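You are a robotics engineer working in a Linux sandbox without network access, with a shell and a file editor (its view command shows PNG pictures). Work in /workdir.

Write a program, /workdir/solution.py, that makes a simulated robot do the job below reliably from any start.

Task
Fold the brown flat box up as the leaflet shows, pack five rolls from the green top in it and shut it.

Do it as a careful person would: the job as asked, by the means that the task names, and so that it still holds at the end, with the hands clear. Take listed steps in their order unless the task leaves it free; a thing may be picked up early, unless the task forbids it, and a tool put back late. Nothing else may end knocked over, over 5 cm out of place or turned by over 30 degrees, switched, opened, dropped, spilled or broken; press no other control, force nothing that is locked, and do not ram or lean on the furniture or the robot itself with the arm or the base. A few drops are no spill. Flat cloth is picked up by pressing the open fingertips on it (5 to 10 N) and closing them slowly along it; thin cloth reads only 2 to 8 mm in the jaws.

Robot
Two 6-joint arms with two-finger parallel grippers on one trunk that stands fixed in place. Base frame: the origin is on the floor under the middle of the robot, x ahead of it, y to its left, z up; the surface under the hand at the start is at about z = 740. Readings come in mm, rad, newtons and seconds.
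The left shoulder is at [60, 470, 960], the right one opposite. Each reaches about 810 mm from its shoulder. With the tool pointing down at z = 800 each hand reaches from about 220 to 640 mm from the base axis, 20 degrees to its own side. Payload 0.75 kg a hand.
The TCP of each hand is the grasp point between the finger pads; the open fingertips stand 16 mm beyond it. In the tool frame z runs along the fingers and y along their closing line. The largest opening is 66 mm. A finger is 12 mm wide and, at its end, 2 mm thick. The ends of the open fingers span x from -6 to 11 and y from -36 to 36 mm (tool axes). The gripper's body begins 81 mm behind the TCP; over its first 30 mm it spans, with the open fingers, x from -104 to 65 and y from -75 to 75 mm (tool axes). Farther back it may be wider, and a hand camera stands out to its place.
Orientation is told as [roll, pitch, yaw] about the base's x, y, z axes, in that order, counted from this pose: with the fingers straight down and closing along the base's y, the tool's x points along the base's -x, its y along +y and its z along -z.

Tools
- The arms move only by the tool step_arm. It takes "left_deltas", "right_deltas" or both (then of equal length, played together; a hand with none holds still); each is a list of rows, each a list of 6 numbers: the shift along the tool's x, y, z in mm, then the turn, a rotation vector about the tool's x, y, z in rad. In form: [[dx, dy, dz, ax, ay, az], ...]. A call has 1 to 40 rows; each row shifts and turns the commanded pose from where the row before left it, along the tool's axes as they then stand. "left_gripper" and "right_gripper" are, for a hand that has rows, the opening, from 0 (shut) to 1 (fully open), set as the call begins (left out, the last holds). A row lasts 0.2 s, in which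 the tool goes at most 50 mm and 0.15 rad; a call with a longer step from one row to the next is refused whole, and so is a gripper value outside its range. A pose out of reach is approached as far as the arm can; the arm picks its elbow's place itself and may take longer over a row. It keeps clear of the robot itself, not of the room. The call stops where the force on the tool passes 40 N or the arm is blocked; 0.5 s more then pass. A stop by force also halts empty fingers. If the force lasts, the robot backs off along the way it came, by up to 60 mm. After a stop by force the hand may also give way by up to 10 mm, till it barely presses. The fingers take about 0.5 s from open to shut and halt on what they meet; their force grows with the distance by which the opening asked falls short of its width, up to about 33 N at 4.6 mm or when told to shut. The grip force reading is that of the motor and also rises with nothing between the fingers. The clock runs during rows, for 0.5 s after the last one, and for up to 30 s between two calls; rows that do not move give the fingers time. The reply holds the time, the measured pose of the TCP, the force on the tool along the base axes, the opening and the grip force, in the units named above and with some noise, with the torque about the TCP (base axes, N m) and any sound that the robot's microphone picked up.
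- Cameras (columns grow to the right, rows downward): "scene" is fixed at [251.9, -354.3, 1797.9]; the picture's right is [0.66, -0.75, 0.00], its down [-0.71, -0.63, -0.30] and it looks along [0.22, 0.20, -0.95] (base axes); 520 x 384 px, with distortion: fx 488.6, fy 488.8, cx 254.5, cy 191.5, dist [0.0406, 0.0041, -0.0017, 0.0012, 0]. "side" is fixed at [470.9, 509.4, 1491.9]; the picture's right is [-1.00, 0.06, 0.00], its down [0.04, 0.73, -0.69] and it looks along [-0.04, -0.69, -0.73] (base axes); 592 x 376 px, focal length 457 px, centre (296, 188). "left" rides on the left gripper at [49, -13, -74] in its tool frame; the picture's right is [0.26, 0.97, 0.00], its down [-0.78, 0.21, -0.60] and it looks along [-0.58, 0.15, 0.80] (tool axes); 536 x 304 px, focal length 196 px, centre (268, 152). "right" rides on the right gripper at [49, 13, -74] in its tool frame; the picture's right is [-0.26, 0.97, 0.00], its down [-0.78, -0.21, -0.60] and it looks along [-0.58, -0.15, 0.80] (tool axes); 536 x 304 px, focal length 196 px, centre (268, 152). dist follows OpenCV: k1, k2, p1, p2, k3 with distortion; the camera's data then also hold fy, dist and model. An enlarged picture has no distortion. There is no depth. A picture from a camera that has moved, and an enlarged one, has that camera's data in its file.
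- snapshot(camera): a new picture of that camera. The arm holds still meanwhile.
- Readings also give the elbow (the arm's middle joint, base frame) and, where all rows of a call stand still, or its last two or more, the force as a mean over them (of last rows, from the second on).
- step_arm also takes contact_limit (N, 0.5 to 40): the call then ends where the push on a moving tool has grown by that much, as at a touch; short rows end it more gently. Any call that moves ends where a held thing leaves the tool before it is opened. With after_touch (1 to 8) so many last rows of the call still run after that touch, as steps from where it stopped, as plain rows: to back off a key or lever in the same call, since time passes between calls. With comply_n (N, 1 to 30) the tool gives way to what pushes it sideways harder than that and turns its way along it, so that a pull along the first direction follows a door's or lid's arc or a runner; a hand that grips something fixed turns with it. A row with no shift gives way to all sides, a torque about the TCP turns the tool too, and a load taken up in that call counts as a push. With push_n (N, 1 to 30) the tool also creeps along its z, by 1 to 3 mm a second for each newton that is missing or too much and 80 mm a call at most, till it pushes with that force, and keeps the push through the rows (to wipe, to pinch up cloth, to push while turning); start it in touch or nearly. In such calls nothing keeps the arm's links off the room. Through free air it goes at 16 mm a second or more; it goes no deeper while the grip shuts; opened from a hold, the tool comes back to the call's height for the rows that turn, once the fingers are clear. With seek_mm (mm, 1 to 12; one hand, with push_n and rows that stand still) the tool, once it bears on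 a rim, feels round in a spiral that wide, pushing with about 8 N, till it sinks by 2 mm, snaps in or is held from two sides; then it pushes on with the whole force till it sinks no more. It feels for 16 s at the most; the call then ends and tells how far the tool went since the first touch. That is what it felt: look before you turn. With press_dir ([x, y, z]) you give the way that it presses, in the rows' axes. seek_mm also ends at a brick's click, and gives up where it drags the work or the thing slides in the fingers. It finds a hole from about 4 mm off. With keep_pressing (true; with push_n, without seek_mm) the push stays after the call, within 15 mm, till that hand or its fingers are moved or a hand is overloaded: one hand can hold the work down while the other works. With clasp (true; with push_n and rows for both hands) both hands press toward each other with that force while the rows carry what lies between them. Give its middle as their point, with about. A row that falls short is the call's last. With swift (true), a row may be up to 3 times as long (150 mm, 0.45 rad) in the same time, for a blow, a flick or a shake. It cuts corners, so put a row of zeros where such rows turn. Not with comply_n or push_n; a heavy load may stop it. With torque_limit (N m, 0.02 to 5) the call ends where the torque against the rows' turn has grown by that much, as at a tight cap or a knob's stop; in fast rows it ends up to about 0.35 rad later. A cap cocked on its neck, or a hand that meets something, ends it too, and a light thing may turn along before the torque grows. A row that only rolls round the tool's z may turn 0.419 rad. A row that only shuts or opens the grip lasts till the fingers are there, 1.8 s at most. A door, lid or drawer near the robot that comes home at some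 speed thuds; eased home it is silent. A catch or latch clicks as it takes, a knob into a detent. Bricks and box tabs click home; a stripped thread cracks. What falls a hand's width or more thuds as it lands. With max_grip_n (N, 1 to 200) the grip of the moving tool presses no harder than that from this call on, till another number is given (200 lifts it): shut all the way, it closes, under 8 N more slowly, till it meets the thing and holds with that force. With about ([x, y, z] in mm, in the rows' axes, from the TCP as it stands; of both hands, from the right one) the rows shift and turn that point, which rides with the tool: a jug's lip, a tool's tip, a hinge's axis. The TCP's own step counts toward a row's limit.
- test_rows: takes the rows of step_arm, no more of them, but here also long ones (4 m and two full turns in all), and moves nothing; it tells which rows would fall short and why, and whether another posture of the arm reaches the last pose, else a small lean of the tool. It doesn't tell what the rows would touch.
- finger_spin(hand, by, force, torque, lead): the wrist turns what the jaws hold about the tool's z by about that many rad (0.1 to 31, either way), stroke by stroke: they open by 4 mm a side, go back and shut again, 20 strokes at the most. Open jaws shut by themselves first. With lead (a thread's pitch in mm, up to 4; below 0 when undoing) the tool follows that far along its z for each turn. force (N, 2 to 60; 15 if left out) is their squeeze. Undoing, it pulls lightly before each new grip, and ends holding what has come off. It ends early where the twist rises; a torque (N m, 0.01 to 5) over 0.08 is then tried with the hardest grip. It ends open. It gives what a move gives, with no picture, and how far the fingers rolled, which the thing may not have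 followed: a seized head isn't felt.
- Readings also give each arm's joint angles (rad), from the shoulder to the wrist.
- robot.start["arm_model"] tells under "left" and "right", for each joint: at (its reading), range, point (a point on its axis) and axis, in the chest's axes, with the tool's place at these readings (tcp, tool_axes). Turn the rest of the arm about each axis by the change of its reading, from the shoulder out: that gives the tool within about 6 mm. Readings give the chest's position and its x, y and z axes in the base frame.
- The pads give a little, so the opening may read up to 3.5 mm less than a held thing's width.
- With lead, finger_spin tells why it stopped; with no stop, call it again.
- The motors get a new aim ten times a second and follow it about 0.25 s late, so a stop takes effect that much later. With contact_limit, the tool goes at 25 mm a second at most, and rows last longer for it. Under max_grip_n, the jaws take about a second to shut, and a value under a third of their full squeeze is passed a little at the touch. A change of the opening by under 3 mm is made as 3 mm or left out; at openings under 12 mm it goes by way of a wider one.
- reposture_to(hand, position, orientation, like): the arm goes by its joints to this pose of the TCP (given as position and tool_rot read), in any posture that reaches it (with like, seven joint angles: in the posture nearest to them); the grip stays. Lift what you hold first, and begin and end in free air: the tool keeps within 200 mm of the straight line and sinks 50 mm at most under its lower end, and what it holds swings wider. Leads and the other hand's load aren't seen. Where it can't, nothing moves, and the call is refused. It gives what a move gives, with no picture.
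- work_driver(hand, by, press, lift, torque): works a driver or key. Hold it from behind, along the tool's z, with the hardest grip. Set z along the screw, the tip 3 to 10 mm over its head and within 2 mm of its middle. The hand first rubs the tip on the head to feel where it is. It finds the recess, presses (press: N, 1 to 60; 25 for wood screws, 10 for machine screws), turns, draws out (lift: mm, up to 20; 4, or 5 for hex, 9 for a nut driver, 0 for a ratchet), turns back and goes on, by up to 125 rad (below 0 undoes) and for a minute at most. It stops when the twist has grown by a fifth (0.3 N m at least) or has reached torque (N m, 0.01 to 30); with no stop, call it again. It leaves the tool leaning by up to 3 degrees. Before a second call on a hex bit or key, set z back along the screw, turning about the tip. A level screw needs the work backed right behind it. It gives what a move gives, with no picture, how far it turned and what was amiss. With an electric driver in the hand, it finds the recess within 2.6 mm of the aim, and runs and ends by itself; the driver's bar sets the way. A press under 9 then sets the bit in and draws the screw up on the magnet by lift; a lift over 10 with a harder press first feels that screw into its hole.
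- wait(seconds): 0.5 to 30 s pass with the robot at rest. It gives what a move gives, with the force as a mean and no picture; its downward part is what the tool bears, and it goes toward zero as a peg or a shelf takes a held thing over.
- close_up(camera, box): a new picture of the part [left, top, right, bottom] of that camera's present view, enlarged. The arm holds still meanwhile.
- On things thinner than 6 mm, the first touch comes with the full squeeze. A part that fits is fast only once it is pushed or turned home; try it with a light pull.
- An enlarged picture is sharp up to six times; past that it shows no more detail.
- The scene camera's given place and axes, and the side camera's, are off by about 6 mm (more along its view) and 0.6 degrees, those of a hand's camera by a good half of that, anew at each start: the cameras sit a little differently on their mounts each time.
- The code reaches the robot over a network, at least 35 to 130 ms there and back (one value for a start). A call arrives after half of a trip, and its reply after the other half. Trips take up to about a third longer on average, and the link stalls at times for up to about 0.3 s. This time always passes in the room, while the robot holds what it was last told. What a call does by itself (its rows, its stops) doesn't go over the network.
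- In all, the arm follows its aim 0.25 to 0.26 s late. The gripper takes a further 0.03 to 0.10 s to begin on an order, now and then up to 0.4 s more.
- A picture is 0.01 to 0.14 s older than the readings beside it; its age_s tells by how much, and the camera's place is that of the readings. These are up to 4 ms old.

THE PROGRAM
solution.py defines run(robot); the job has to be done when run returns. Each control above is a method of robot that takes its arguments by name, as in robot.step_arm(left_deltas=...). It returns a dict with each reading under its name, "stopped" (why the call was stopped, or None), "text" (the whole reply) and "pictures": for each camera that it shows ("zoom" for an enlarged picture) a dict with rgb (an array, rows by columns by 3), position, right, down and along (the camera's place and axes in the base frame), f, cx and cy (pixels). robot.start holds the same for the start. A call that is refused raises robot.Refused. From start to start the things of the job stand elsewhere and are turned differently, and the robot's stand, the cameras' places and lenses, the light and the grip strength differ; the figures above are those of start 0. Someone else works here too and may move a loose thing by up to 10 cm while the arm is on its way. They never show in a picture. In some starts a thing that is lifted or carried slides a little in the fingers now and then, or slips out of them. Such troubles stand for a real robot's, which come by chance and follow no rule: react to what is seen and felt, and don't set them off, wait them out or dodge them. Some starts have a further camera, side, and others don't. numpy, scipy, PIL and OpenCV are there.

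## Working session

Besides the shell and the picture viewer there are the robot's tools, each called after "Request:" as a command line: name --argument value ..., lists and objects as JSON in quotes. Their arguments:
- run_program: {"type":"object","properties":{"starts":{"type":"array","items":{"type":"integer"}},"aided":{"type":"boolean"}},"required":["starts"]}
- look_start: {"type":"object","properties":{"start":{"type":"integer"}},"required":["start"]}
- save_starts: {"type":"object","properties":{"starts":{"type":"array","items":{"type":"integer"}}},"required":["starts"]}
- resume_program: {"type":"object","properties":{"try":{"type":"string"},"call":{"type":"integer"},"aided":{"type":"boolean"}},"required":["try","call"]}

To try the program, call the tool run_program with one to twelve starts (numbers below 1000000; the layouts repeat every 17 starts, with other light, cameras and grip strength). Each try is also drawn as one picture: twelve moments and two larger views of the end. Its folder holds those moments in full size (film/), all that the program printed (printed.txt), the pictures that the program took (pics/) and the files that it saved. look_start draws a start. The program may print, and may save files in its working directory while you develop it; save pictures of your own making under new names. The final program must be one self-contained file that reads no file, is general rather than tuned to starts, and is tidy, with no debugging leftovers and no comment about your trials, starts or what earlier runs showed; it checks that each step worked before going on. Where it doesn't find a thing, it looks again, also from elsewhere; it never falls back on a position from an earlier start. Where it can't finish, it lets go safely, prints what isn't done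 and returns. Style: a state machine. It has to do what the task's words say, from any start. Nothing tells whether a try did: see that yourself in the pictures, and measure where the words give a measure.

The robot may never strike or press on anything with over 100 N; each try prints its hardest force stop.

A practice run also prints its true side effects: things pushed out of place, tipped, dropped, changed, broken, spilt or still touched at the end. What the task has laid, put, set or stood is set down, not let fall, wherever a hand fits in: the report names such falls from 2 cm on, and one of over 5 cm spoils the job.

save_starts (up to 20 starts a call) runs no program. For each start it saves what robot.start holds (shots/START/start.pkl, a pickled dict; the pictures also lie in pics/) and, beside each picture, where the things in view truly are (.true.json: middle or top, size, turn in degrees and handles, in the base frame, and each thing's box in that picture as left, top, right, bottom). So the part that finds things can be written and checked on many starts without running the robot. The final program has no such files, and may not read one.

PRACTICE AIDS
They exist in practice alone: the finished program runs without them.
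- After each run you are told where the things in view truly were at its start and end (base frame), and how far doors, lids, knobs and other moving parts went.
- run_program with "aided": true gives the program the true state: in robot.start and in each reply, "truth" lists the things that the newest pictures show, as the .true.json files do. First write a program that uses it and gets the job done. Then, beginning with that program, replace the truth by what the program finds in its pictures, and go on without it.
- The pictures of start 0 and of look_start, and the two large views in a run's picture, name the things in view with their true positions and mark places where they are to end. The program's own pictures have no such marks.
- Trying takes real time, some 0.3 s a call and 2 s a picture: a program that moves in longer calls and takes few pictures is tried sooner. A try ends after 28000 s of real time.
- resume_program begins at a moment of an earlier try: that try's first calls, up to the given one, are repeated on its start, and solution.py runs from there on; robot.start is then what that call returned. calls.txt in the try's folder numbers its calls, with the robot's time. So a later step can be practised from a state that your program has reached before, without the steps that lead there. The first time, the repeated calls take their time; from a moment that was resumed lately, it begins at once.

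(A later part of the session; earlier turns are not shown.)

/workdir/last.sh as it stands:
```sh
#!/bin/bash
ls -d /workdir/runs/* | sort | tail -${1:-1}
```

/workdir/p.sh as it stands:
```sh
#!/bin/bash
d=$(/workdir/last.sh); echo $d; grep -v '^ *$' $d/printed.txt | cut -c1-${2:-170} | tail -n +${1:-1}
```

Request:
resume_program --try "050_start2" --call 632 --aided true

```text
start 2: the program crashed; ended at 1062 s after 101 calls; force stops 1, the hardest at 40 N; side effects: band box roll is still touched; band roll is still touched; picture: runs/051_start2/film.png
truly, at the start (base frame, mm): brown flat box middle [435.0, -249.0, 741.0], turned 179.0 degrees; roll middle [347.0, 76.0, 750.0], turned -33.0 degrees; brown flat box inside top [435.0, -250.0, 743.0], turned 179.0 degrees; roll middle [310.0, -24.0, 750.0], turned -65.0 degrees; roll middle [440.0, -20.0, 750.0], turned 10.0 degrees; roll middle [447.0, 82.0, 750.0], turned 29.0 degrees; roll middle [556.0, 22.0, 750.0], turned 82.0 degrees; brown flat box right side middle [302.0, -246.0, 741.0], turned to 0.0 degrees (shut 90.0, open 0.0); brown flat box front wall middle [437.0, -140.0, 741.0], turned to -0.0 degrees (shut 90.0, open 0.0); brown flat box back wall middle [433.0, -357.0, 741.0], turned to -0.0 degrees (shut 90.0, open 0.0); brown flat box right front ear middle [304.0, -139.0, 741.0], turned to -0.0 degrees (shut 90.0, open 0.0); brown flat box wall top middle [438.0, -111.0, 741.0], turned to -0.0 degrees (shut 90.0, open 0.0); brown flat box right back ear middle [300.0, -354.0, 741.0], turned to 0.0 degrees (shut 90.0, open 0.0); brown flat box inner wall middle [438.0, -81.0, 741.0], turned to -0.0 degrees (shut 90.0, open 0.0); brown flat box left side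 middle [568.0, -251.0, 741.0], turned to 0.0 degrees (shut 90.0, open 0.0); brown flat box left front ear middle [570.0, -144.0, 741.0], turned to -0.0 degrees (shut 90.0, open 0.0)
truly, at the end (base frame, mm): brown flat box middle [452.0, -113.0, 741.0], turned -79.0 degrees; roll middle [435.0, -170.0, 753.0], turned 29.0 degrees; brown flat box inside top [454.0, -113.0, 743.0], turned -79.0 degrees; roll middle [420.0, -80.0, 753.0], turned 87.0 degrees; roll middle [478.0, -52.0, 753.0], turned 14.0 degrees; roll middle [518.0, -150.0, 753.0], turned 78.0 degrees; roll middle [395.0, -44.0, 771.0], turned -114.0 degrees; brown flat box left front ear middle [361.0, -52.0, 769.0], turned to 89.6 degrees (shut 90.0, open 0.0); brown flat box wall top middle [375.0, -128.0, 795.0], turned to 83.1 degrees (shut 90.0, open 0.0); brown flat box left side middle [432.0, -8.0, 768.0], turned to 89.0 degrees (shut 90.0, open 0.0); brown flat box inner wall middle [379.0, -127.0, 769.0], turned to 96.1 degrees (shut 90.0, open 0.0); brown flat box front wall middle [372.0, -129.0, 768.0], turned to 89.5 degrees (shut 90.0, open 0.0); brown flat box right side middle [472.0, -219.0, 768.0], turned to 88.8 degrees (shut 90.0, open 0.0); brown flat box left back ear middle [525.0, -18.0, 768.0], turned to 67.4 degrees (shut 90.0, open 0.0); brown flat box right back ear middle [556.0, -175.0, 769.0], turned to 65.5 degrees (shut 90.0, open 0.0); brown flat box back wall middle [558.0, -93.0, 745.0], turned to 7.8 degrees (shut 90.0, open 0.0)
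truly, parts that move: brown flat box right side turns from 90 (shut) to 0 (open) degrees: 0 at the start, 0 to 88.8 on the way, 88.8 at the end; brown flat box front wall turns from 90 (shut) to 0 (open) degrees: -0 at the start, -0 to 89.6 on the way, 89.5 at the end; brown flat box back wall turns from 90 (shut) to 0 (open) degrees: -0 at the start, -0.2 to 7.9 on the way, 7.8 at the end; brown flat box right front ear turns from 90 (shut) to 0 (open) degrees: -0 at the start, -0 to -0 on the way, -0 at the end; brown flat box wall top turns from 90 (shut) to 0 (open) degrees: -0 at the start, -0 to 83.1 on the way, 83.1 at the end; brown flat box right back ear turns from 90 (shut) to 0 (open) degrees: 0 at the start, 0 to 65.7 on the way, 65.5 at the end; brown flat box inner wall turns from 90 (shut) to 0 (open) degrees: -0 at the start, -0 to 98.5 on the way, 96.1 at the end; brown flat box left side turns from 90 (shut) to 0 (open) degrees: 0 at the start, 0 to 89.1 on the way, 89 at the end
                                                                                                                                                                                                                                                                                                                                                                                                                                                                                                                                                                                                                                                                                                                                                                                                                                                                                                                                                                                                                                                                                                                                                                                                                                                                                                                                                                                                                                        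                                                                                                   
Traceback (most recent call last):
  File "solution.py", line 1465, in run
    shut(rig)
    ~~~~^^^^^
  File "solution.py", line 1417, in shut
    rig.move(h,fp(B,30,12),step=15,settle=1); rig.grip(h,0)
    ~~~~~~~~^^^^^^^^^^^^^^^^^^^^^^^^^^^^^^^^
  File "solution.py", line 655, in move
    self.send(hand, arm.commands(poses, step, twist, press, at), width, **options)
    ~~~~~~~~~^^^^^^^^^^^^^^^^^^^^^^^^^^^^^^^^^^^^^^^^^^^^^^^^^^^^^^^^^^^^^^^^^^^^^
  File "solution.py", line 741, in send_logged
    r=_send(self,hand,commanded,width,**o); a=self.arms[hand]
  File "solution.py", line 642, in send
    raise RuntimeError(short[0])
RuntimeError: left hand out of reach, approached as far as the arm can: row 15 (row 15: joint 2 at its end (1 is at the shoulder); short by 4.0 mm and 0.035 rad)
```

```bash
/workdir/p.sh 1 170 | grep -v '^ *{}\|resync\|miss\|~~'
```

```text
/workdir/runs/051_start2
924 front held: tips[-39.9  73.6  16.2][-39.9  82.   16.2] w8.4 g32.7 F[-7. 15.  3.] FW=71 front=90 inner=98 NS=89 NW=94 rim=82 tuck=63 405 -80 743 0 0
PASS far wing 71 36 -10
down: in -38,-1.1 out 16,-0 a1 w53.6 g0 F5,20 th=71.0 box 405 -80 0
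t89 w41: in -36,-0.3 out 0,5 a9 w36.9 g8 F11,11 th=107.2 box 406 -80 0
t107 w38: in -37,0.9 out -5,18 a27 w36.5 g0 F12,10 th=113.1 box 406 -80 0
t126 w32: in -37,1.1 out -17,21 a44 w28.1 g0 F5,26 th=132.3 box 405 -80 0
t144 w22: in -37,0.4 out -25,13 a46 w17.9 g0 F8,24 th=151.6 box 406 -80 0
t162 w12: in -37,0.7 out -31,7 a45 w9.1 g0 F7,22 th=166.6 box 406 -80 0
up: in -34,57.7 out 31,63 a5 w65.7 g0 F-3,-7 th=86.7 box 403 -83 0
MARK wings 657
955 front held: tips[-39.5  75.4  15.6][-39.5  83.8  15.6] w8.4 g32.5 F[  6. -11.  -8.] FFE=90 FS=89 FW=87 front=90 inner=98 NBE=66 NS=89 rim=82 tuck=63 388 42 744 0 0
tilt 0.0
roll w 51.7
974 put: tips[ 21.  -31.3  67.8][ 79.5 -31.2  67.4] w58.5 g0.0 F[-4.  5. -6.] FBE=68 FFE=90 FS=89 front=90 inner=98 NBE=66 rim=82 tuck=63 389 41 741 0 0
tilt 0.0
roll w 52.8
990 put: tips[-81.6 -33.2  76.1][-23.1 -33.6  76.1] w58.5 g0.2 F[-1.  3. -6.] FBE=68 FW=87 front=90 inner=98 NBE=66 NS=89 rim=82 tuck=63 387 41 741 0 0
tilt 0.0
roll w 51.7
1006 put: tips[23.  32.1 77.8][81.9 31.7 77.7] w58.9 g0.0 F[-2.  2. -6.] FBE=68 FFE=90 FS=89 FW=87 front=90 inner=98 rim=82 tuck=63 387 41 741 0 0
tilt 0.0
roll w 52.4
1023 put: tips[-81.3  33.4  77.5][-22.   33.1  77.5] w59.3 g0.1 F[-2.  3. -7.] FFE=90 FW=87 front=90 inner=98 NBE=66 NS=89 rim=82 tuck=63 387 41 741 0 0
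tilt 25.000000000000004
roll w 52.1
STOPPED stopped in row 1 (left hand): the force on the tool passed its limit at 40 N (the readings are from after the stop); the commanded pose is now the measured one
tilt 0.0
roll w 25.8
1056 put: tips[  1.3 -30.7  79.2][ 0.9 28.2 78.9] w58.9 g0.2 F[-2.  3. -7.] back=8 FBE=67 FFE=90 FS=89 front=90 inner=98 NBE=66 NS=89 rim=82 439 -58 742 89 0
MARK packed 730
Traceback (most recent call last):
  File "solution.py", line 1465, in run
    shut(rig)
  File "solution.py", line 1417, in shut
    rig.move(h,fp(B,30,12),step=15,settle=1); rig.grip(h,0)
  File "solution.py", line 655, in move
    self.send(hand, arm.commands(poses, step, twist, press, at), width, **options)
  File "solution.py", line 741, in send_logged
    r=_send(self,hand,commanded,width,**o); a=self.arms[hand]
  File "solution.py", line 642, in send
    raise RuntimeError(short[0])
RuntimeError: left hand out of reach, approached as far as the arm can: row 15 (row 15: joint 2 at its end (1 is at the shoulder); short by 4.0 mm and 0.035 rad)
```

```bash
cd /workdir/dev; ls -la; cat b.sh; cat build.py; wc -l *.py
```

```text
total 264
drwxr-xr-x 2 agent agent  4096 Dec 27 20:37 .
drwxr-xr-x 8 agent agent  4096 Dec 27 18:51 ..
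-rw-r--r-- 1 agent agent   933 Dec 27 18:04 an1.py
-rw-r--r-- 1 agent agent   529 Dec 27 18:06 an2.py
-rw-r--r-- 1 agent agent  2688 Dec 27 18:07 an3.py
-rw-r--r-- 1 agent agent  1974 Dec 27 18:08 an4.py
-rw-r--r-- 1 agent agent  7487 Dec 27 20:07 arm.py
-rwxr-xr-x 1 agent agent    98 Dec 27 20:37 b.sh
-rw-r--r-- 1 agent agent   663 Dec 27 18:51 build.py
-rw-r--r-- 1 agent agent  4611 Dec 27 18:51 dbg.py
-rw-r--r-- 1 agent agent  1797 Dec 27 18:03 e1.py
-rw-r--r-- 1 agent agent  1304 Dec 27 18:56 e10.py
-rw-r--r-- 1 agent agent  1988 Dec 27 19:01 e11.py
-rw-r--r-- 1 agent agent   398 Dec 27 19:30 e12.py
-rw-r--r-- 1 agent agent   444 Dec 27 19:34 e13.py
-rw-r--r-- 1 agent agent   870 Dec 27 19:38 e14.py
-rw-r--r-- 1 agent agent   508 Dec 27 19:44 e15.py
-rw-r--r-- 1 agent agent   175 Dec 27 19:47 e16.py
-rw-r--r-- 1 agent agent   397 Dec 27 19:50 e17.py
-rw-r--r-- 1 agent agent   540 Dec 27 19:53 e18.py
-rw-r--r-- 1 agent agent   196 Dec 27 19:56 e19.py
-rw-r--r-- 1 agent agent   982 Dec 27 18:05 e2.py
-rw-r--r-- 1 agent agent   155 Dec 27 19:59 e20.py
-rw-r--r-- 1 agent agent   825 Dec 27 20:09 e21.py
-rw-r--r-- 1 agent agent  3006 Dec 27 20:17 e22.py
-rw-r--r-- 1 agent agent  1142 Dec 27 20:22 e23.py
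-rw-r--r-- 1 agent agent  1141 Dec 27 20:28 e24.py
-rw-r--r-- 1 agent agent  1143 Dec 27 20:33 e25.py
-rw-r--r-- 1 agent agent  1532 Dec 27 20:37 e26.py
-rw-r--r-- 1 agent agent   486 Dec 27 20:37 e27.py
-rw-r--r-- 1 agent agent  1232 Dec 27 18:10 e3.py
-rw-r--r-- 1 agent agent  2839 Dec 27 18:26 e4.py
-rw-r--r-- 1 agent agent   798 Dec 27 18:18 e5.py
-rw-r--r-- 1 agent agent  1545 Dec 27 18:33 e6.py
-rw-r--r-- 1 agent agent   382 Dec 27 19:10 e7.py
-rw-r--r-- 1 agent agent   982 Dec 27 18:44 e8.py
-rw-r--r-- 1 agent agent  1010 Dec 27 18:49 e9.py
-rw-r--r-- 1 agent agent  4036 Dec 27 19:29 ear.py
-rw-r--r-- 1 agent agent  2566 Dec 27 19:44 fold0.py
-rw-r--r-- 1 agent agent  7769 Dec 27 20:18 fold1.py
-rw-r--r-- 1 agent agent  2461 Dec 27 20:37 fold2.py
-rw-r--r-- 1 agent agent  3046 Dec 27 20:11 front.py
-rw-r--r-- 1 agent agent  4455 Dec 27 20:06 front2.py
-rw-r--r-- 1 agent agent  5293 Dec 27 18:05 geo.py
-rw-r--r-- 1 agent agent   692 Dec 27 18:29 k.py
-rw-r--r-- 1 agent agent   580 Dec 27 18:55 k2.py
-rw-r--r-- 1 agent agent   748 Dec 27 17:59 lib0.py
-rw-r--r-- 1 agent agent  3071 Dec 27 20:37 lid.py
-rw-r--r-- 1 agent agent   902 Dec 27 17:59 mont.py
-rw-r--r-- 1 agent agent  1661 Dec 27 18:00 rect.py
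-rw-r--r-- 1 agent agent  1161 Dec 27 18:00 rect2.py
-rw-r--r-- 1 agent agent   929 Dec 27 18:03 rob0.py
-rw-r--r-- 1 agent agent  1006 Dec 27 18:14 top.py
-rw-r--r-- 1 agent agent  5680 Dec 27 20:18 two.py
-rw-r--r-- 1 agent agent   804 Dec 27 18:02 util.py
-rw-r--r-- 1 agent agent 11368 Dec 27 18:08 vis.py
-rw-r--r-- 1 agent agent  4236 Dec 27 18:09 world.py
python3 /workdir/dev/build.py + fold1 ear front two front2 e21 e22 e23 e24 e25 e26 fold2 lid "$@"
import sys,re,pickle,base64,zlib,glob
args=sys.argv[1:]; state=None
if args and '@' in args[-1]:
    run,label=args.pop().split('@'); d=glob.glob(f'/workdir/runs/{int(run):03d}_*')[0]
    m=pickle.load(open(d+'/marks.pkl','rb'))[label]; print('resume',d.split('/')[-1],m['call'])
    state=base64.b64encode(zlib.compress(pickle.dumps(m))).decode()
if args[0]=='+': args=['geo','vis','rob0','world','arm','dbg','fold0']+args[1:]
out=[]
for f in args:
    s=open('/workdir/dev/'+f+'.py').read()
    s=re.sub(r'^from \w+ import \*\n','',s,flags=re.M)
    out.append(s.strip('\n')+'\n')
open('/workdir/solution.py','w').write('\n\n'.join(out)+f'\nSTATE={state!r}\n')
    20 an1.py
     8 an2.py
    56 an3.py
    32 an4.py
   169 arm.py
    13 build.py
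    78 dbg.py
    39 e1.py
    28 e10.py
    38 e11.py
    13 e12.py
    16 e13.py
    16 e14.py
    16 e15.py
     9 e16.py
    17 e17.py
    17 e18.py
    10 e19.py
    27 e2.py
     8 e20.py
    11 e21.py
    57 e22.py
    23 e23.py
    13 e24.py
    15 e25.py
    21 e26.py
    14 e27.py
    22 e3.py
    57 e4.py
    15 e5.py
    28 e6.py
    12 e7.py
    24 e8.py
    18 e9.py
    73 ear.py
    46 fold0.py
   133 fold1.py
    43 fold2.py
    45 front.py
    65 front2.py
   159 geo.py
    11 k.py
     8 k2.py
    15 lib0.py
    42 lid.py
    19 mont.py
    29 rect.py
    23 rect2.py
    30 rob0.py
    21 top.py
    78 two.py
    17 util.py
   238 vis.py
    98 world.py
  2153 total
```

```bash
cd /workdir/dev; cat geo.py vis.py
```

```text
import math
import time

import cv2
import numpy as np
from scipy.spatial.transform import Rotation

DOWN = np.diag([-1.0, 1.0, -1.0])
EX, EY, EZ = np.eye(3)
TABLE_Z = 740.0
CARD = 2.7


def vec(*xs):
    return np.array(xs, float)


def unit(v):
    return np.asarray(v, float) / np.linalg.norm(v)


def turn(rotvec):
    return cv2.Rodrigues(np.asarray(rotvec, float))[0]


def turn_deg(axis, degrees):
    return turn(unit(axis) * math.radians(degrees))


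def rotvec_of(rot):
    return Rotation.from_matrix(rot).as_rotvec()


def frame(rot=None, pos=None):
    t = np.eye(4)
    if rot is not None:
        t[:3, :3] = rot
    if pos is not None:
        t[:3, 3] = pos
    return t


def inverse(t):
    return frame(t[:3, :3].T, -t[:3, :3].T @ t[:3, 3])


def apply(t, points):
    return np.asarray(points, float) @ t[:3, :3].T + t[:3, 3]


def about(point, rot):
    point = np.asarray(point, float)
    return frame(rot, point - rot @ point)


def shift(*xyz):
    return frame(pos=vec(*xyz))


def flat_frame(x, y, yaw, z=TABLE_Z):
    return frame(turn(EZ * yaw), vec(x, y, z))


def yaw_of(t):
    return math.atan2(t[1, 0], t[0, 0])


# ---- box
def mirrored(half):
    return half + [(-u, v) for u, v in reversed(half)]


def make_panels():
    panels = {
        "base": (None, (0, 0), (1, 0), mirrored([(106.5, -81.6), (106.5, 81.6)])),
        "front": ("base", (0, 81.6), (1, 0), mirrored([(108.0, 81.6), (108.0, 134.5)])),
        "rim": ("front", (0, 134.5), (1, 0), mirrored([(103.8, 134.5), (103.8, 141.5)])),
        "inner": ("rim", (0, 141.5), (1, 0), mirrored([(103.6, 141.5), (100.9, 192.0)])),
        "back": ("base", (0, -81.6), (-1, 0), mirrored([(106.6, -134.4), (106.6, -81.6)])),
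        "lid": ("back", (0, -134.4), (-1, 0), mirrored([(102.6, -288.4), (102.6, -134.4)])),
        "tuck": ("lid", (0, -288.2), (-1, 0), mirrored([(85.8, -333.3), (97.6, -288.2)])),
    }
    for s, side in ((1, "far"), (-1, "near")):
        def outline(points):
            return [(s * u, v) for u, v in points][::s]
        panels[side + " side"] = ("base", (s * 106.5, 0), (0, -s),
                                  outline([(106.5, -79.0), (159.7, -79.0), (159.7, 79.0), (106.5, 79.0)]))
        for e, end in ((1, "front"), (-1, "back")):
            ear = [(109.7, 78.2), (157.7, 78.2), (157.7, 118.2), (147.7, 137.9), (109.7, 137.9)]
            panels[f"{side} {end} ear"] = (side + " side", (0, e * 78.2), (e, 0),
                                           outline([(u, e * v) for u, v in ear][::e]))
        panels[side + " wing"] = ("lid", (s * 102.2, 0), (0, -s),
                                  outline([(102.2, -280.9), (146.9, -264.1), (146.9, -190.6), (138.1, -173.0),
                                           (129.2, -159.5), (120.2, -149.6), (111.3, -143.5), (102.2, -141.3)]))
    return panels


PANELS = make_panels()


def panel_frames(angles):
    frames = {}
    for name, (parent, point, axis, _) in PANELS.items():
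        if parent is None:
            frames[name] = shift(0, 0, CARD / 2)
        else:
            frames[name] = frames[parent] @ about(vec(*point, 0), turn_deg(vec(*axis, 0), angles.get(name, 0.0)))
    return frames


# ---- arm
UPPER, FORE, HAND, CROOK = 305.9, 300.0, 199.7, 0.1974
SHOULDER = {"left": vec(60, 470, 960), "right": vec(60, -470, 960)}
Q_LOW = vec(-3.054, -1.815, 0.035, -3.054, -1.833, -3.054)
Q_HIGH = vec(3.054, 1.222, 3.107, 3.054, 2.199, 3.054)


def arm_frames(hand, q):
    """Frames of the six links; the last is the TCP."""
    s = 1.0 if hand == "right" else -1.0
    t1 = frame(turn(EZ * s * q[0]), SHOULDER[hand])
    t2 = t1 @ frame(turn(EY * q[1]))
    t3 = t2 @ shift(UPPER * math.sin(CROOK), 0, UPPER * math.cos(CROOK)) @ frame(turn(EY * q[2]))
    t4 = t3 @ shift(0, 0, FORE) @ frame(turn(EZ * s * q[3]))
    t5 = t4 @ frame(turn(EY * q[4]))
    t6 = t5 @ frame(turn(EZ * s * q[5])) @ shift(0, 0, HAND)
    return t1, t2, t3, t4, t5, t6


def joints_for(hand, tool, near=None):
    s = 1.0 if hand == "right" else -1.0
    w = tool[:3, 3] - HAND * tool[:3, 2] - SHOULDER[hand]
    d = np.linalg.norm(w)
    if d > UPPER + FORE - 0.5 or d < 60:
        return None
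    azimuth = math.atan2(w[1], w[0])
    lean = math.atan2(math.hypot(w[0], w[1]), w[2]) - math.acos((UPPER ** 2 + d * d - FORE ** 2) / (2 * UPPER * d))
    bend = math.pi - math.acos((UPPER ** 2 + FORE ** 2 - d * d) / (2 * UPPER * FORE))
    r = (turn(EZ * azimuth) @ turn(EY * (lean + bend))).T @ tool[:3, :3]
    pitch = math.acos(np.clip(r[2, 2], -1, 1))
    options = []
    for k in (1, -1):
        roll = math.atan2(k * r[1, 2], k * r[0, 2])
        spin = math.atan2(k * r[2, 1], -k * r[2, 0])
        options.append(vec(s * azimuth, lean - CROOK, bend + CROOK, s * roll, k * pitch, s * spin))
    if near is None:
        return options[0]
    return min(options, key=lambda q: np.abs(q - near)[3:].sum())


def jacobian(hand, q):
    """Shift (mm) and turn of the TCP for each radian of each joint."""
    s = 1.0 if hand == "right" else -1.0
    links = arm_frames(hand, q)
    columns = []
    for link, axis in zip(links, (s * EZ, EY, EY, s * EZ, EY, s * EZ)):
        a = link[:3, :3] @ axis
        columns.append(np.concatenate([np.cross(a, links[-1][:3, 3] - link[:3, 3]), a]))
    return np.array(columns).T
from geo import *


class View:
    """One picture with its camera."""

    def __init__(self, picture):
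        self.rgb = np.ascontiguousarray(picture["rgb"])
        right, down = unit(picture["right"]), np.asarray(picture["down"], float)
        down = unit(down - right * (down @ right))
        self.pose = frame(np.column_stack([right, down, np.cross(right, down)]), picture["position"])
        self.f = vec(picture["f"], picture.get("fy", picture["f"]))
        self.centre = vec(picture["cx"], picture["cy"]) - 0.5
        self.dist = np.asarray(picture.get("dist", np.zeros(5)), float)
        self.size = self.rgb.shape[1::-1]
        smooth = cv2.GaussianBlur(self.rgb.astype(np.float32), (0, 0), 0.8) + 4.0
        self.light = smooth[..., 1]
        self.red = np.log(smooth[..., 0] / smooth[..., 1])
        self.blue = np.log(smooth[..., 2] / smooth[..., 1])

    def pixels(self, points):
        """Pixel places of points given in the camera's frame."""
        xy = points[..., :2] / np.maximum(points[..., 2:], 1.0)
        if self.dist.any():
            k1, k2, p1, p2, k3 = self.dist[:5]
            x, y = np.clip(xy[..., 0], -3, 3), np.clip(xy[..., 1], -3, 3)
            r2 = x * x + y * y
            g = 1 + r2 * (k1 + r2 * (k2 + r2 * k3))
            xy = np.stack([x * g + 2 * p1 * x * y + p2 * (r2 + 2 * x * x),
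                           y * g + p1 * (r2 + 2 * y * y) + 2 * p2 * x * y], -1)
        return xy * self.f + self.centre

    def project(self, points):
        return self.pixels(apply(inverse(self.pose), points))

    def on_plane(self, pixels, z):
        k = np.array([[self.f[0], 0, self.centre[0]], [0, self.f[1], self.centre[1]], [0, 0, 1]])
        xy = cv2.undistortPoints(np.asarray(pixels, float).reshape(-1, 1, 2), k, self.dist).reshape(-1, 2)
        rays = np.column_stack([xy, np.ones(len(xy))]) @ self.pose[:3, :3].T
        return self.pose[:3, 3] + rays * ((z - self.pose[2, 3]) / rays[:, 2:])

    def inside(self, pixels, margin=1.0):
        return ((pixels > margin) & (pixels < vec(*self.size) - 1 - margin)).all(-1)

    def sample(self, layer, pixels):
        p = np.asarray(pixels, np.float32)
        shape = p.shape[:-1]
        p = p.reshape(shape[0], -1, 2)
        return cv2.remap(layer, p[..., 0], p[..., 1], cv2.INTER_LINEAR, borderMode=cv2.BORDER_REPLICATE).reshape(shape)


def make_rim_points(spacing=4.0):
    """Points along each panel's edges, with the edge's direction."""
    rims = {}
    for name, (_, _, _, outline) in PANELS.items():
        corners = np.array(outline, float)
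        points, ways = [], []
        for a, b in zip(corners, np.roll(corners, -1, 0)):
            length = np.linalg.norm(b - a)
            for t in (np.arange(int(length / spacing)) + 0.5) / max(1, int(length / spacing)):
                p = a + t * (b - a)
                if name == "inner" and p[1] > 190 and 38 < abs(p[0]) < 78:
                    continue
                points.append([*p, 0.0])
                ways.append([*(b - a) / length, 0.0])
        rims[name] = np.array(points), np.array(ways)
    return rims


RIMS = make_rim_points()


def panel_corners(name, placed):
    corners = np.array(PANELS[name][3], float)
    return [apply(placed, np.column_stack([corners, np.full(len(corners), z)])) for z in (-CARD / 2, CARD / 2)]


def clipped(polygon, nearest=8.0):
    out = []
    for a, b in zip(polygon, np.roll(polygon, -1, 0)):
        if a[2] >= nearest:
            out.append(a)
        if (a[2] >= nearest) != (b[2] >= nearest):
            out.append(a + (b - a) * (nearest - a[2]) / (b[2] - a[2]))
    return np.array(out).reshape(-1, 3)


def box_mask(view, box_in_camera, angles):
    mask = np.zeros(view.size[::-1], np.uint8)
    for name, placed in panel_frames(angles).items():
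        corners = np.vstack([clipped(c) for c in panel_corners(name, box_in_camera @ placed)])
        if len(corners) >= 3:
            hull = cv2.convexHull((np.clip(view.pixels(corners), -8000, 8000) * 8).astype(np.int32))
            cv2.fillConvexPoly(mask, hull, 1, shift=3)
    return mask


def outline_matches(view, box_in_camera, angles, reach_mm):
    """Where the card meets the green top near the model's outline: (panel, point on it, pixel, normal, px per mm)."""
    mask = box_mask(view, box_in_camera, angles)
    found = []
    for name, placed in panel_frames(angles).items():
        t = box_in_camera @ placed
        points, ways = RIMS[name]
        mid = apply(t, points)
        keep = (mid[:, 2] > 25) & view.inside(view.pixels(mid), 3)
        if not keep.any():
            continue
        points, ways, mid = points[keep], ways[keep], mid[keep]
        along = view.pixels(apply(t, points + ways)) - view.pixels(mid)
        normal = np.column_stack([along[:, 1], -along[:, 0]]) / np.maximum(np.linalg.norm(along, axis=1), 1e-6)[:, None]
        scale = view.f[0] / mid[:, 2]
        for sign in (1, -1):
            n = sign * normal
            rise = ((view.pixels(apply(t, points + EZ)) - view.pixels(mid)) * n).sum(1)
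            edge = points + np.outer(np.sign(rise), EZ) * CARD / 2
            at = view.pixels(apply(t, edge))
            probes = at[:, None] + n[:, None] * (1.5 + np.outer(scale, [0.5, 2.0, 4.0]))[..., None]
            free = np.flatnonzero(view.sample(mask, probes).max(1) == 0)
            if not len(free):
                continue
            half = np.maximum(reach_mm * scale[free], 2.0) + 3.0
            steps = np.outer(half, np.linspace(-1, 1, 49))
            line = at[free, None] + n[free, None] * steps[..., None]
            red, blue = view.sample(view.red, line), view.sample(view.blue, line)
            seen = view.inside(line, 0)
            gap = np.clip(np.round(2.6 / (half / 24)), 1, 14).astype(int)
            for k, i in enumerate(free):
                g, r = gap[k], red[k]
                drop = r[:-2 * g] - r[2 * g:]
                good = (drop > 0.27) & (r[:-2 * g] > 0.06) & (r[2 * g:] < -0.1) & (blue[k, :-2 * g] < -0.17)
                good &= seen[k, :-2 * g] & seen[k, 2 * g:]
                if not good.any():
                    continue
                j = int(np.argmax(np.where(good, drop - 0.15 * np.abs(np.arange(len(drop)) + g - 24) / 24, -9)))
                part = np.clip((r[j:j + 2 * g + 1] - r[j + 2 * g]) / drop[j], 0, 1)
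                offset = steps[k, j] + (part.sum() - 0.5) * half[k] / 24
                found.append((name, edge[i], at[i] + n[i] * offset, n[i], scale[i]))
    return found


def nudge(x):
    return frame(turn(x[3:6]), x[:3])


def solve_robust(residuals, x, sigma, centre=None, scale=1.0, rounds=4):
    """Gauss-Newton with Cauchy weights and a Gaussian prior; returns the estimate, its covariance and the residuals."""
    centre = np.zeros(len(x)) if centre is None else centre
    prior = np.diag(1 / sigma ** 2)
    for _ in range(rounds):
        r = residuals(x)
        jac = np.column_stack([(residuals(x + 1e-3 * s * e) - r) / (1e-3 * s) for s, e in zip(sigma, np.eye(len(x)))])
        w = 1 / (1 + (r / scale) ** 2) / scale ** 2
        info = jac.T @ (jac * w[:, None]) + prior
        x = x - np.linalg.solve(info, jac.T @ (w * r) + prior @ (x - centre))
    return x, np.linalg.inv(info), residuals(x)


def match_residuals(view, matches):
    names = sorted({m[0] for m in matches})
    groups = [(n, np.array([i for i, m in enumerate(matches) if m[0] == n])) for n in names]
    points, pixels, normals, scales = (np.array([m[k] for m in matches]) for k in (1, 2, 3, 4))
    unit_px = np.maximum(scales, 1.5)

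    def residuals(box_in_camera, frames):
        placed = np.empty_like(points)
        for name, rows in groups:
            placed[rows] = apply(box_in_camera @ frames[name], points[rows])
        return ((view.pixels(placed) - pixels) * normals).sum(1) / unit_px
    return residuals


def fit_camera(view, box, angles, reaches=(14, 8, 4, 2, 2), sig=(10, 0.06)):
    """Camera pose (base frame) that makes the box's outline fit."""
    x = np.zeros(6)
    sigma = vec(*[sig[0]] * 3, *[sig[1]] * 3)
    frames = panel_frames(angles)
    for reach in reaches:
        m = outline_matches(view, inverse(view.pose @ nudge(x)) @ box, angles, reach)
        if len(m) < 10:
            return None
        res = match_residuals(view, m)
        x, cov, r = solve_robust(lambda y: res(inverse(view.pose @ nudge(y)) @ box, frames), x, sigma, scale=reach / 4)
    return view.pose @ nudge(x), cov, r, m


def draw(view, box_in_camera, angles, matches=(), k=2):
    im = cv2.resize(view.rgb[:, :, ::-1], None, fx=k, fy=k, interpolation=cv2.INTER_CUBIC)
    for name, placed in panel_frames(angles).items():
        for z in (CARD / 2,):
            p = apply(box_in_camera @ placed, RIMS[name][0] + EZ * z)
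            for u in (view.pixels(p[p[:, 2] > 10]) + 0.5) * k - 0.5:
                if np.abs(u).max() < 5000:
                    cv2.circle(im, (int(u[0] * 8), int(u[1] * 8)), 6, (255, 0, 0), -1, cv2.LINE_AA, 3)
    for m in matches:
        u = (m[2] + 0.5) * k - 0.5
        cv2.circle(im, (int(u[0] * 8), int(u[1] * 8)), 7, (0, 0, 255), -1, cv2.LINE_AA, 3)
    return im


TIP_X, TIP_Z = 2.6, 16.0


def finger_edges(side, width):
    """Points on the outline of one fingertip as its hand camera sees it (tool frame), with the outline's direction."""
    y = width / 2
    a, b, c = vec(-2.1, side * y, TIP_Z), vec(7.2, side * y, TIP_Z), vec(7.2, side * (y + 3.1), TIP_Z)
    from_a, from_c = vec(-0.35, side * 0.1, -1), vec(0.22, side * 0.39, -1)
    backs = np.arange(3, 30, 2.5)
    points = [a + (b - a) * t for t in (0.25, 0.4, 0.6, 0.75)] + [a + from_a * t for t in backs] + [c + from_c * t for t in backs]
    return np.array(points), np.array([EX] * 4 + [-from_a] * len(backs) + [from_c] * len(backs))


def fit_mount(view, mount, width):
    """The hand camera's true place on the tool, from where it sees the open fingertips."""
    x = np.zeros(6)
    for reach in (14, 8, 4, 2, 2):
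        into = inverse(mount @ nudge(x))
        matches = []
        for side in (1, -1):
            points, ways = finger_edges(side, width)
            at = view.pixels(apply(into, points))
            along = view.pixels(apply(into, points + ways)) - at
            normals = side * np.column_stack([along[:, 1], -along[:, 0]]) / np.linalg.norm(along, axis=1)[:, None]
            steps = np.arange(-reach - 3, reach + 3.01, 0.25)
            for p, u, n, line in zip(points, at, normals, view.sample(view.light, at[:, None] + normals[:, None] * steps[:, None])):
                dark, bright = line[:-20], line[20:]
                score = np.where((dark < 0.55 * bright) & (dark < 70), (bright - dark) / (dark + 20), 0)
                j = int(np.argmax(score))
                if score[j] > 0.6:
                    part = np.clip((bright[j] - line[j:j + 21]) / (bright[j] - dark[j]), 0, 1)
                    matches.append((p, u + n * (steps[j] + (part.sum() - 0.5) * 0.25), n))
        if len(matches) < 30:
            return None
        points, pixels, normals = (np.array(column) for column in zip(*matches))
        x, _, r = solve_robust(lambda y: ((view.pixels(apply(inverse(mount @ nudge(y)), points)) - pixels) * normals).sum(1),
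                               x, vec(2.5, 2.5, 4, 0.005, 0.005, 0.005), scale=reach / 5)
    return mount @ nudge(x) if (np.abs(r) < 0.5).sum() >= 36 else None
```

```bash
cd /workdir/dev; cat rob0.py world.py arm.py
```

```text
from vis import *
import pickle


def pose_read(reading, hand):
    return frame(Rotation.from_euler("xyz", reading[hand + "_tool_rot"]).as_matrix() @ DOWN, reading[hand + "_position"])


def between(a, b, t):
    return frame(a[:3, :3] @ turn(t * rotvec_of(a[:3, :3].T @ b[:3, :3])), a[:3, 3] + t * (b[:3, 3] - a[:3, 3]))


def spaced(poses, step, twist):
    out = []
    for a, b in zip(poses, poses[1:]):
        d = inverse(a) @ b
        n = max(1, math.ceil(np.linalg.norm(d[:3, 3]) / step - 1e-6), math.ceil(np.linalg.norm(rotvec_of(d[:3, :3])) / twist - 1e-6))
        out += [between(a, b, (i + 1) / n) for i in range(n)]
    return out


def row_of(a, b):
    d = inverse(a) @ b
    return [float(x) for x in (*d[:3, 3], *rotvec_of(d[:3, :3]))]


def tool_at(pos, z, y):
    z = unit(z)
    y = unit(np.asarray(y, float) - z * (np.asarray(y, float) @ z))
    return frame(np.column_stack([np.cross(y, z), y, z]), pos)
from rob0 import *

HINGES = [name for name in PANELS if name != "base"]
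POSE = slice(0, 3)
FOLDS = slice(3, 3 + len(HINGES))
FIXED_CAMERA = {"scene": slice(17, 23), "side": slice(23, 29)}
JOINT_OFFSET = {"left": slice(29, 35), "right": slice(35, 41)}
PLAY = {"left": slice(41, 47), "right": slice(47, 53)}
MOUNT_TURN = {"left": slice(53, 56), "right": slice(56, 59)}
PLAY_SIGMA = vec(0.6, 0.6, 0.6, 0.002, 0.002, 0.002)


class World:
    """Kalman estimate of the box (place and folds), of the arms' joint offsets and of the cameras' mounts."""

    def __init__(self):
        self.x = np.zeros(59)
        sigma = np.zeros(59)
        sigma[POSE], sigma[FOLDS] = (30, 30, 0.1), 0.05
        for part in FIXED_CAMERA.values():
            sigma[part] = (6, 6, 10, 0.01, 0.01, 0.01)
        for hand in SHOULDER:
            sigma[JOINT_OFFSET[hand]] = (0.015, 0.015, 0.02, 0.04, 0.04, 0.04)
            sigma[PLAY[hand]], sigma[MOUNT_TURN[hand]] = PLAY_SIGMA, 0.005
        self.cov = np.diag(sigma ** 2)
        self.mount = {}

    def box(self, x=None):
        return flat_frame(*(self.x if x is None else x)[POSE])

    def angles(self, x=None):
        return dict(zip(HINGES, (self.x if x is None else x)[FOLDS]))

    def angle(self, name):
        return self.x[FOLDS.start + HINGES.index(name)]

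    def reset(self, index, value, sigma):
        self.x[index] = value
        self.cov[index, :] = self.cov[:, index] = 0
        self.cov[index, index] = sigma ** 2

    def expect(self, name, angle, sigma):
        self.reset(FOLDS.start + HINGES.index(name), angle, sigma)

    def loosen(self, mm, degrees):
        self.cov[POSE, POSE] += np.diag(vec(mm, mm, math.radians(degrees)) ** 2)

    def hand_moved(self, hand):
        for i, sigma in enumerate(PLAY_SIGMA):
            self.reset(PLAY[hand].start + i, 0.0, sigma)

    def tool(self, hand, q, x=None):
        x = self.x if x is None else x
        return arm_frames(hand, q + x[JOINT_OFFSET[hand]])[-1]

    def camera(self, view, x=None):
        x = self.x if x is None else x
        if view.name in FIXED_CAMERA:
            return view.given @ nudge(x[FIXED_CAMERA[view.name]])
        hand = view.name
        return (self.tool(hand, view.joints, x) @ nudge(x[PLAY[hand]])
                @ about(vec(TIP_X, 0, TIP_Z), turn(x[MOUNT_TURN[hand]])) @ self.mount[hand])

    def box_in(self, view, x=None):
        return inverse(self.camera(view, x)) @ self.box(x)

    def update(self, view, reaches=(8, 4, 2, 1.5), noise=0.5):
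        """Fits the box's outline in one picture; returns the matches that agree."""
        parts = [POSE, FOLDS] + ([FIXED_CAMERA[view.name]] if view.name in FIXED_CAMERA else
                                 [JOINT_OFFSET[view.name], PLAY[view.name], MOUNT_TURN[view.name]])
        index = np.concatenate([np.arange(p.start, p.stop) for p in parts])
        steps = np.sqrt(np.diag(self.cov)) * 1e-3
        prior = np.linalg.inv(self.cov)
        x = self.x.copy()
        for reach in reaches:
            matches = outline_matches(view, self.box_in(view, x), self.angles(x), reach)
            if len(matches) < 12:
                return []
            misfit = match_residuals(view, matches)
            frames, placed = panel_frames(self.angles(x)), self.box_in(view, x)
            r0 = misfit(placed, frames)
            jac = np.zeros((len(r0), len(x)))
            for i in index:
                y = x.copy()
                y[i] += steps[i]
                is_fold = FOLDS.start <= i < FOLDS.stop
                moved = misfit(placed, panel_frames(self.angles(y))) if is_fold else misfit(self.box_in(view, y), frames)
                jac[:, i] = (moved - r0) / steps[i]
            x0, scale = x.copy(), max(reach / 4, 0.4)
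            for _ in range(4):
                r = r0 + jac @ (x - x0)
                w = 1 / (1 + (r / scale) ** 2) / max(scale, noise) ** 2
                info = jac.T @ (jac * w[:, None]) + prior
                x = x - np.linalg.solve(info, jac.T @ (w * r) + prior @ (x - self.x))
        self.x, self.cov = x, np.linalg.inv(info)
        self.cov = (self.cov + self.cov.T) / 2
        view.pose = self.camera(view)
        return [m for m, e in zip(matches, r) if abs(e) < 0.7]
from world import *

LEVER = vec(450, 450, 350, 200, 200, 40)
STIFFNESS = vec(43, 265, 227, 10.4, 37, 10.4) * 1e3


class Arm:
    """One arm, driven in joint space with a lead that cancels the joints' friction."""

    def __init__(self, hand, world, reading):
        self.hand, self.world = hand, world
        self.q = None
        self.read(reading)
        self.sent = pose_read(reading, hand)
        self.aim = self.q.copy()
        self.way = np.zeros(6)
        self.lag = np.zeros(6)
        self.run_up = np.zeros(6)
        self.press, self.lead = 0.0, np.zeros(6)
        self.learned = {1: np.zeros(6), -1: np.zeros(6)}

    def read(self, reading):
        listed = np.delete(reading[self.hand + "_joint angles"], 2)
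        q = joints_for(self.hand, pose_read(reading, self.hand), listed)
        self.q = listed if q is None or abs(listed[4]) < 0.1 else q
        self.width = reading[self.hand + "_width"]
        self.force = np.array(reading[self.hand + "_ft_force"])

    @property
    def pose(self):
        return self.world.tool(self.hand, self.q)

    def joints(self, pose, near=None):
        offset = self.world.x[JOINT_OFFSET[self.hand]]
        q = joints_for(self.hand, pose, (self.aim if near is None else near) + offset)
        return None if q is None else q - offset

    def friction_lag(self, q, way):
        reach = np.linalg.norm(apply(arm_frames(self.hand, q)[-1], vec(0, 0, -90))[:2] - SHOULDER[self.hand][:2])
        forward = vec(-4, -17, -6, -3, -7, -4) * 1e-3 + self.learned[1]
        backward = vec(3, max(12 + 0.1 * (reach - 280), 12), 10, 4, 3, 3) * 1e-3 + self.learned[-1]
        return np.where(way > 0, forward, backward)

    def commands(self, poses, step, twist, press=0.0, at=0.0):
        """Commanded poses that carry the tool through the true poses, at last pressing down with the point `at` of the closing line."""
        out = []
        self.run_up = np.zeros(6)
        poses = spaced([self.world.tool(self.hand, self.aim)] + list(poses), step, twist)
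        for pose, push in zip(poses, np.linspace(self.press, press, len(poses) + 1)[1:]):
            q = self.joints(pose)
            if q is None:
                raise RuntimeError("out of reach")
            dq = q - self.aim
            way = np.where(np.abs(dq) < 1e-6, self.way, np.sign(dq))
            self.run_up = np.where(way == self.way, self.run_up, 0) + np.abs(dq)
            limit = 8 * np.abs(dq)
            self.lag += np.clip(self.friction_lag(q, way) - self.lag, -limit, limit)
            self.aim, self.way = q, way
            force = -push * EZ
            wrench = np.concatenate([force, np.cross(pose[:3, :3] @ vec(TIP_X, at, TIP_Z), force)])
            self.lead = jacobian(self.hand, q).T @ wrench / STIFFNESS
            self.lead[1] *= np.interp(self.lag[1], (-0.01, 0.02), (1.0, 1.35))
            out.append(arm_frames(self.hand, q - self.lag + self.lead)[-1])
        self.press = press
        return out

    def learn(self):
        miss = self.q - self.aim
        for j in np.flatnonzero(self.run_up > 0.02):
            self.learned[int(self.way[j])][j] += 0.4 * np.clip(miss[j], -0.015, 0.015)

    def correction(self):
        """The next commanded pose that takes up what is left of the joints' misses."""
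        miss = self.aim - self.q
        for j in np.flatnonzero(np.abs(miss) * LEVER > 0.5):
            way = np.sign(miss[j])
            ahead = self.q[j] - (self.aim[j] - self.lag[j])
            usual = self.friction_lag(self.aim, np.full(6, way))[j]
            if way != self.way[j] or way * (ahead - usual) > 0.004:
                self.lag[j] = usual + way * 0.002
            else:
                self.lag[j] -= 0.8 * miss[j]
            self.way[j] = way
        return arm_frames(self.hand, self.aim - self.lag)[-1]

    def miss(self):
        d = inverse(self.world.tool(self.hand, self.aim)) @ self.pose
        return np.linalg.norm(apply(d, vec(0, 0, TIP_Z)) - vec(0, 0, TIP_Z)), math.degrees(np.linalg.norm(rotvec_of(d[:3, :3])))


class Rig:
    """The robot with its arms and cameras."""

    def __init__(self, robot):
        self.robot = robot
        self.world = World()
        self.arms = {hand: Arm(hand, self.world, robot.start) for hand in SHOULDER}
        self.reply = robot.start
        self.cams = robot.start.get("pictures")

    def send(self, hand, commanded, width=None, **options):
        arm = self.arms[hand]
        poses = []
        for a, b in zip([arm.sent] + commanded, commanded):
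            poses += spaced([a, b], 48, 0.14)
        if width is not None:
            options[hand + "_gripper"] = float(np.clip(width / 66, 0, 1))
        for i in range(0, len(poses), 40):
            part = poses[i:i + 40]
            options[hand + "_deltas"] = [row_of(a, b) for a, b in zip([arm.sent] + part, part)]
            self.reply = self.robot.step_arm(**options)
            arm.sent = part[-1]
            for each in self.arms.values():
                each.read(self.reply)
            short = [f"{k}: {v}" for k, v in self.reply.items() if "out of reach" in k]
            if short:
                raise RuntimeError(short[0])
            if self.reply["stopped"]:
                print("STOPPED", self.reply["stopped"])
                arm.sent = pose_read(self.reply, hand)
                arm.aim, arm.lag, arm.press, arm.way = arm.q.copy(), np.zeros(6), 0.0, np.zeros(6)
                break
        self.world.hand_moved(hand)
        return self.reply

    def move(self, hand, poses, width=None, step=30.0, twist=0.11, free=True, settle=0, tolerance=1.0, press=0.0, at=0.0,
             **options):
        arm = self.arms[hand]
        poses = poses if isinstance(poses, list) else [poses]
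        self.send(hand, arm.commands(poses, step, twist, press, at), width, **options)
        for _ in range(3):
            if "left the tool" in (self.reply["stopped"] or ""):
                self.send(hand, arm.commands(poses[-1:], step, twist, press, at), width, **options)
        if free and not press:
            arm.learn()
        for _ in range(settle):
            mm, degrees = arm.miss()
            if mm < tolerance and degrees < 0.5 * tolerance:
                break
            self.send(hand, [arm.correction()])

    def grip(self, hand, width, rows=2, **options):
        return self.send(hand, [self.arms[hand].sent] * rows, width, **options)

    def view(self, name, picture):
        view = View(picture)
        view.name, view.given = name, view.pose
        if name in self.arms:
            arm = self.arms[name]
            view.joints = arm.q.copy()
            if name not in self.world.mount:
                mount = fit_mount(view, inverse(pose_read(self.reply, name)) @ view.given, arm.width)
                if mount is None:
                    return None
                self.world.mount[name] = mount
        view.pose = self.world.camera(view)
        return view

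    def look(self, name):
        self.seen = self.robot.snapshot(camera=name)
        return self.view(name, self.seen["pictures"][name])

    def zoom(self, name, points):
        """A close-up from a fixed camera of the part that holds the points."""
        whole = self.view(name, self.cams[name])
        at = whole.project(points)
        box = np.clip([*at.min(0), *at.max(0)], 0, [*whole.size] * 2)
        self.seen = self.robot.close_up(camera=name, box=[int(v) for v in box])
        return self.view(name, self.seen["pictures"]["zoom"])
```

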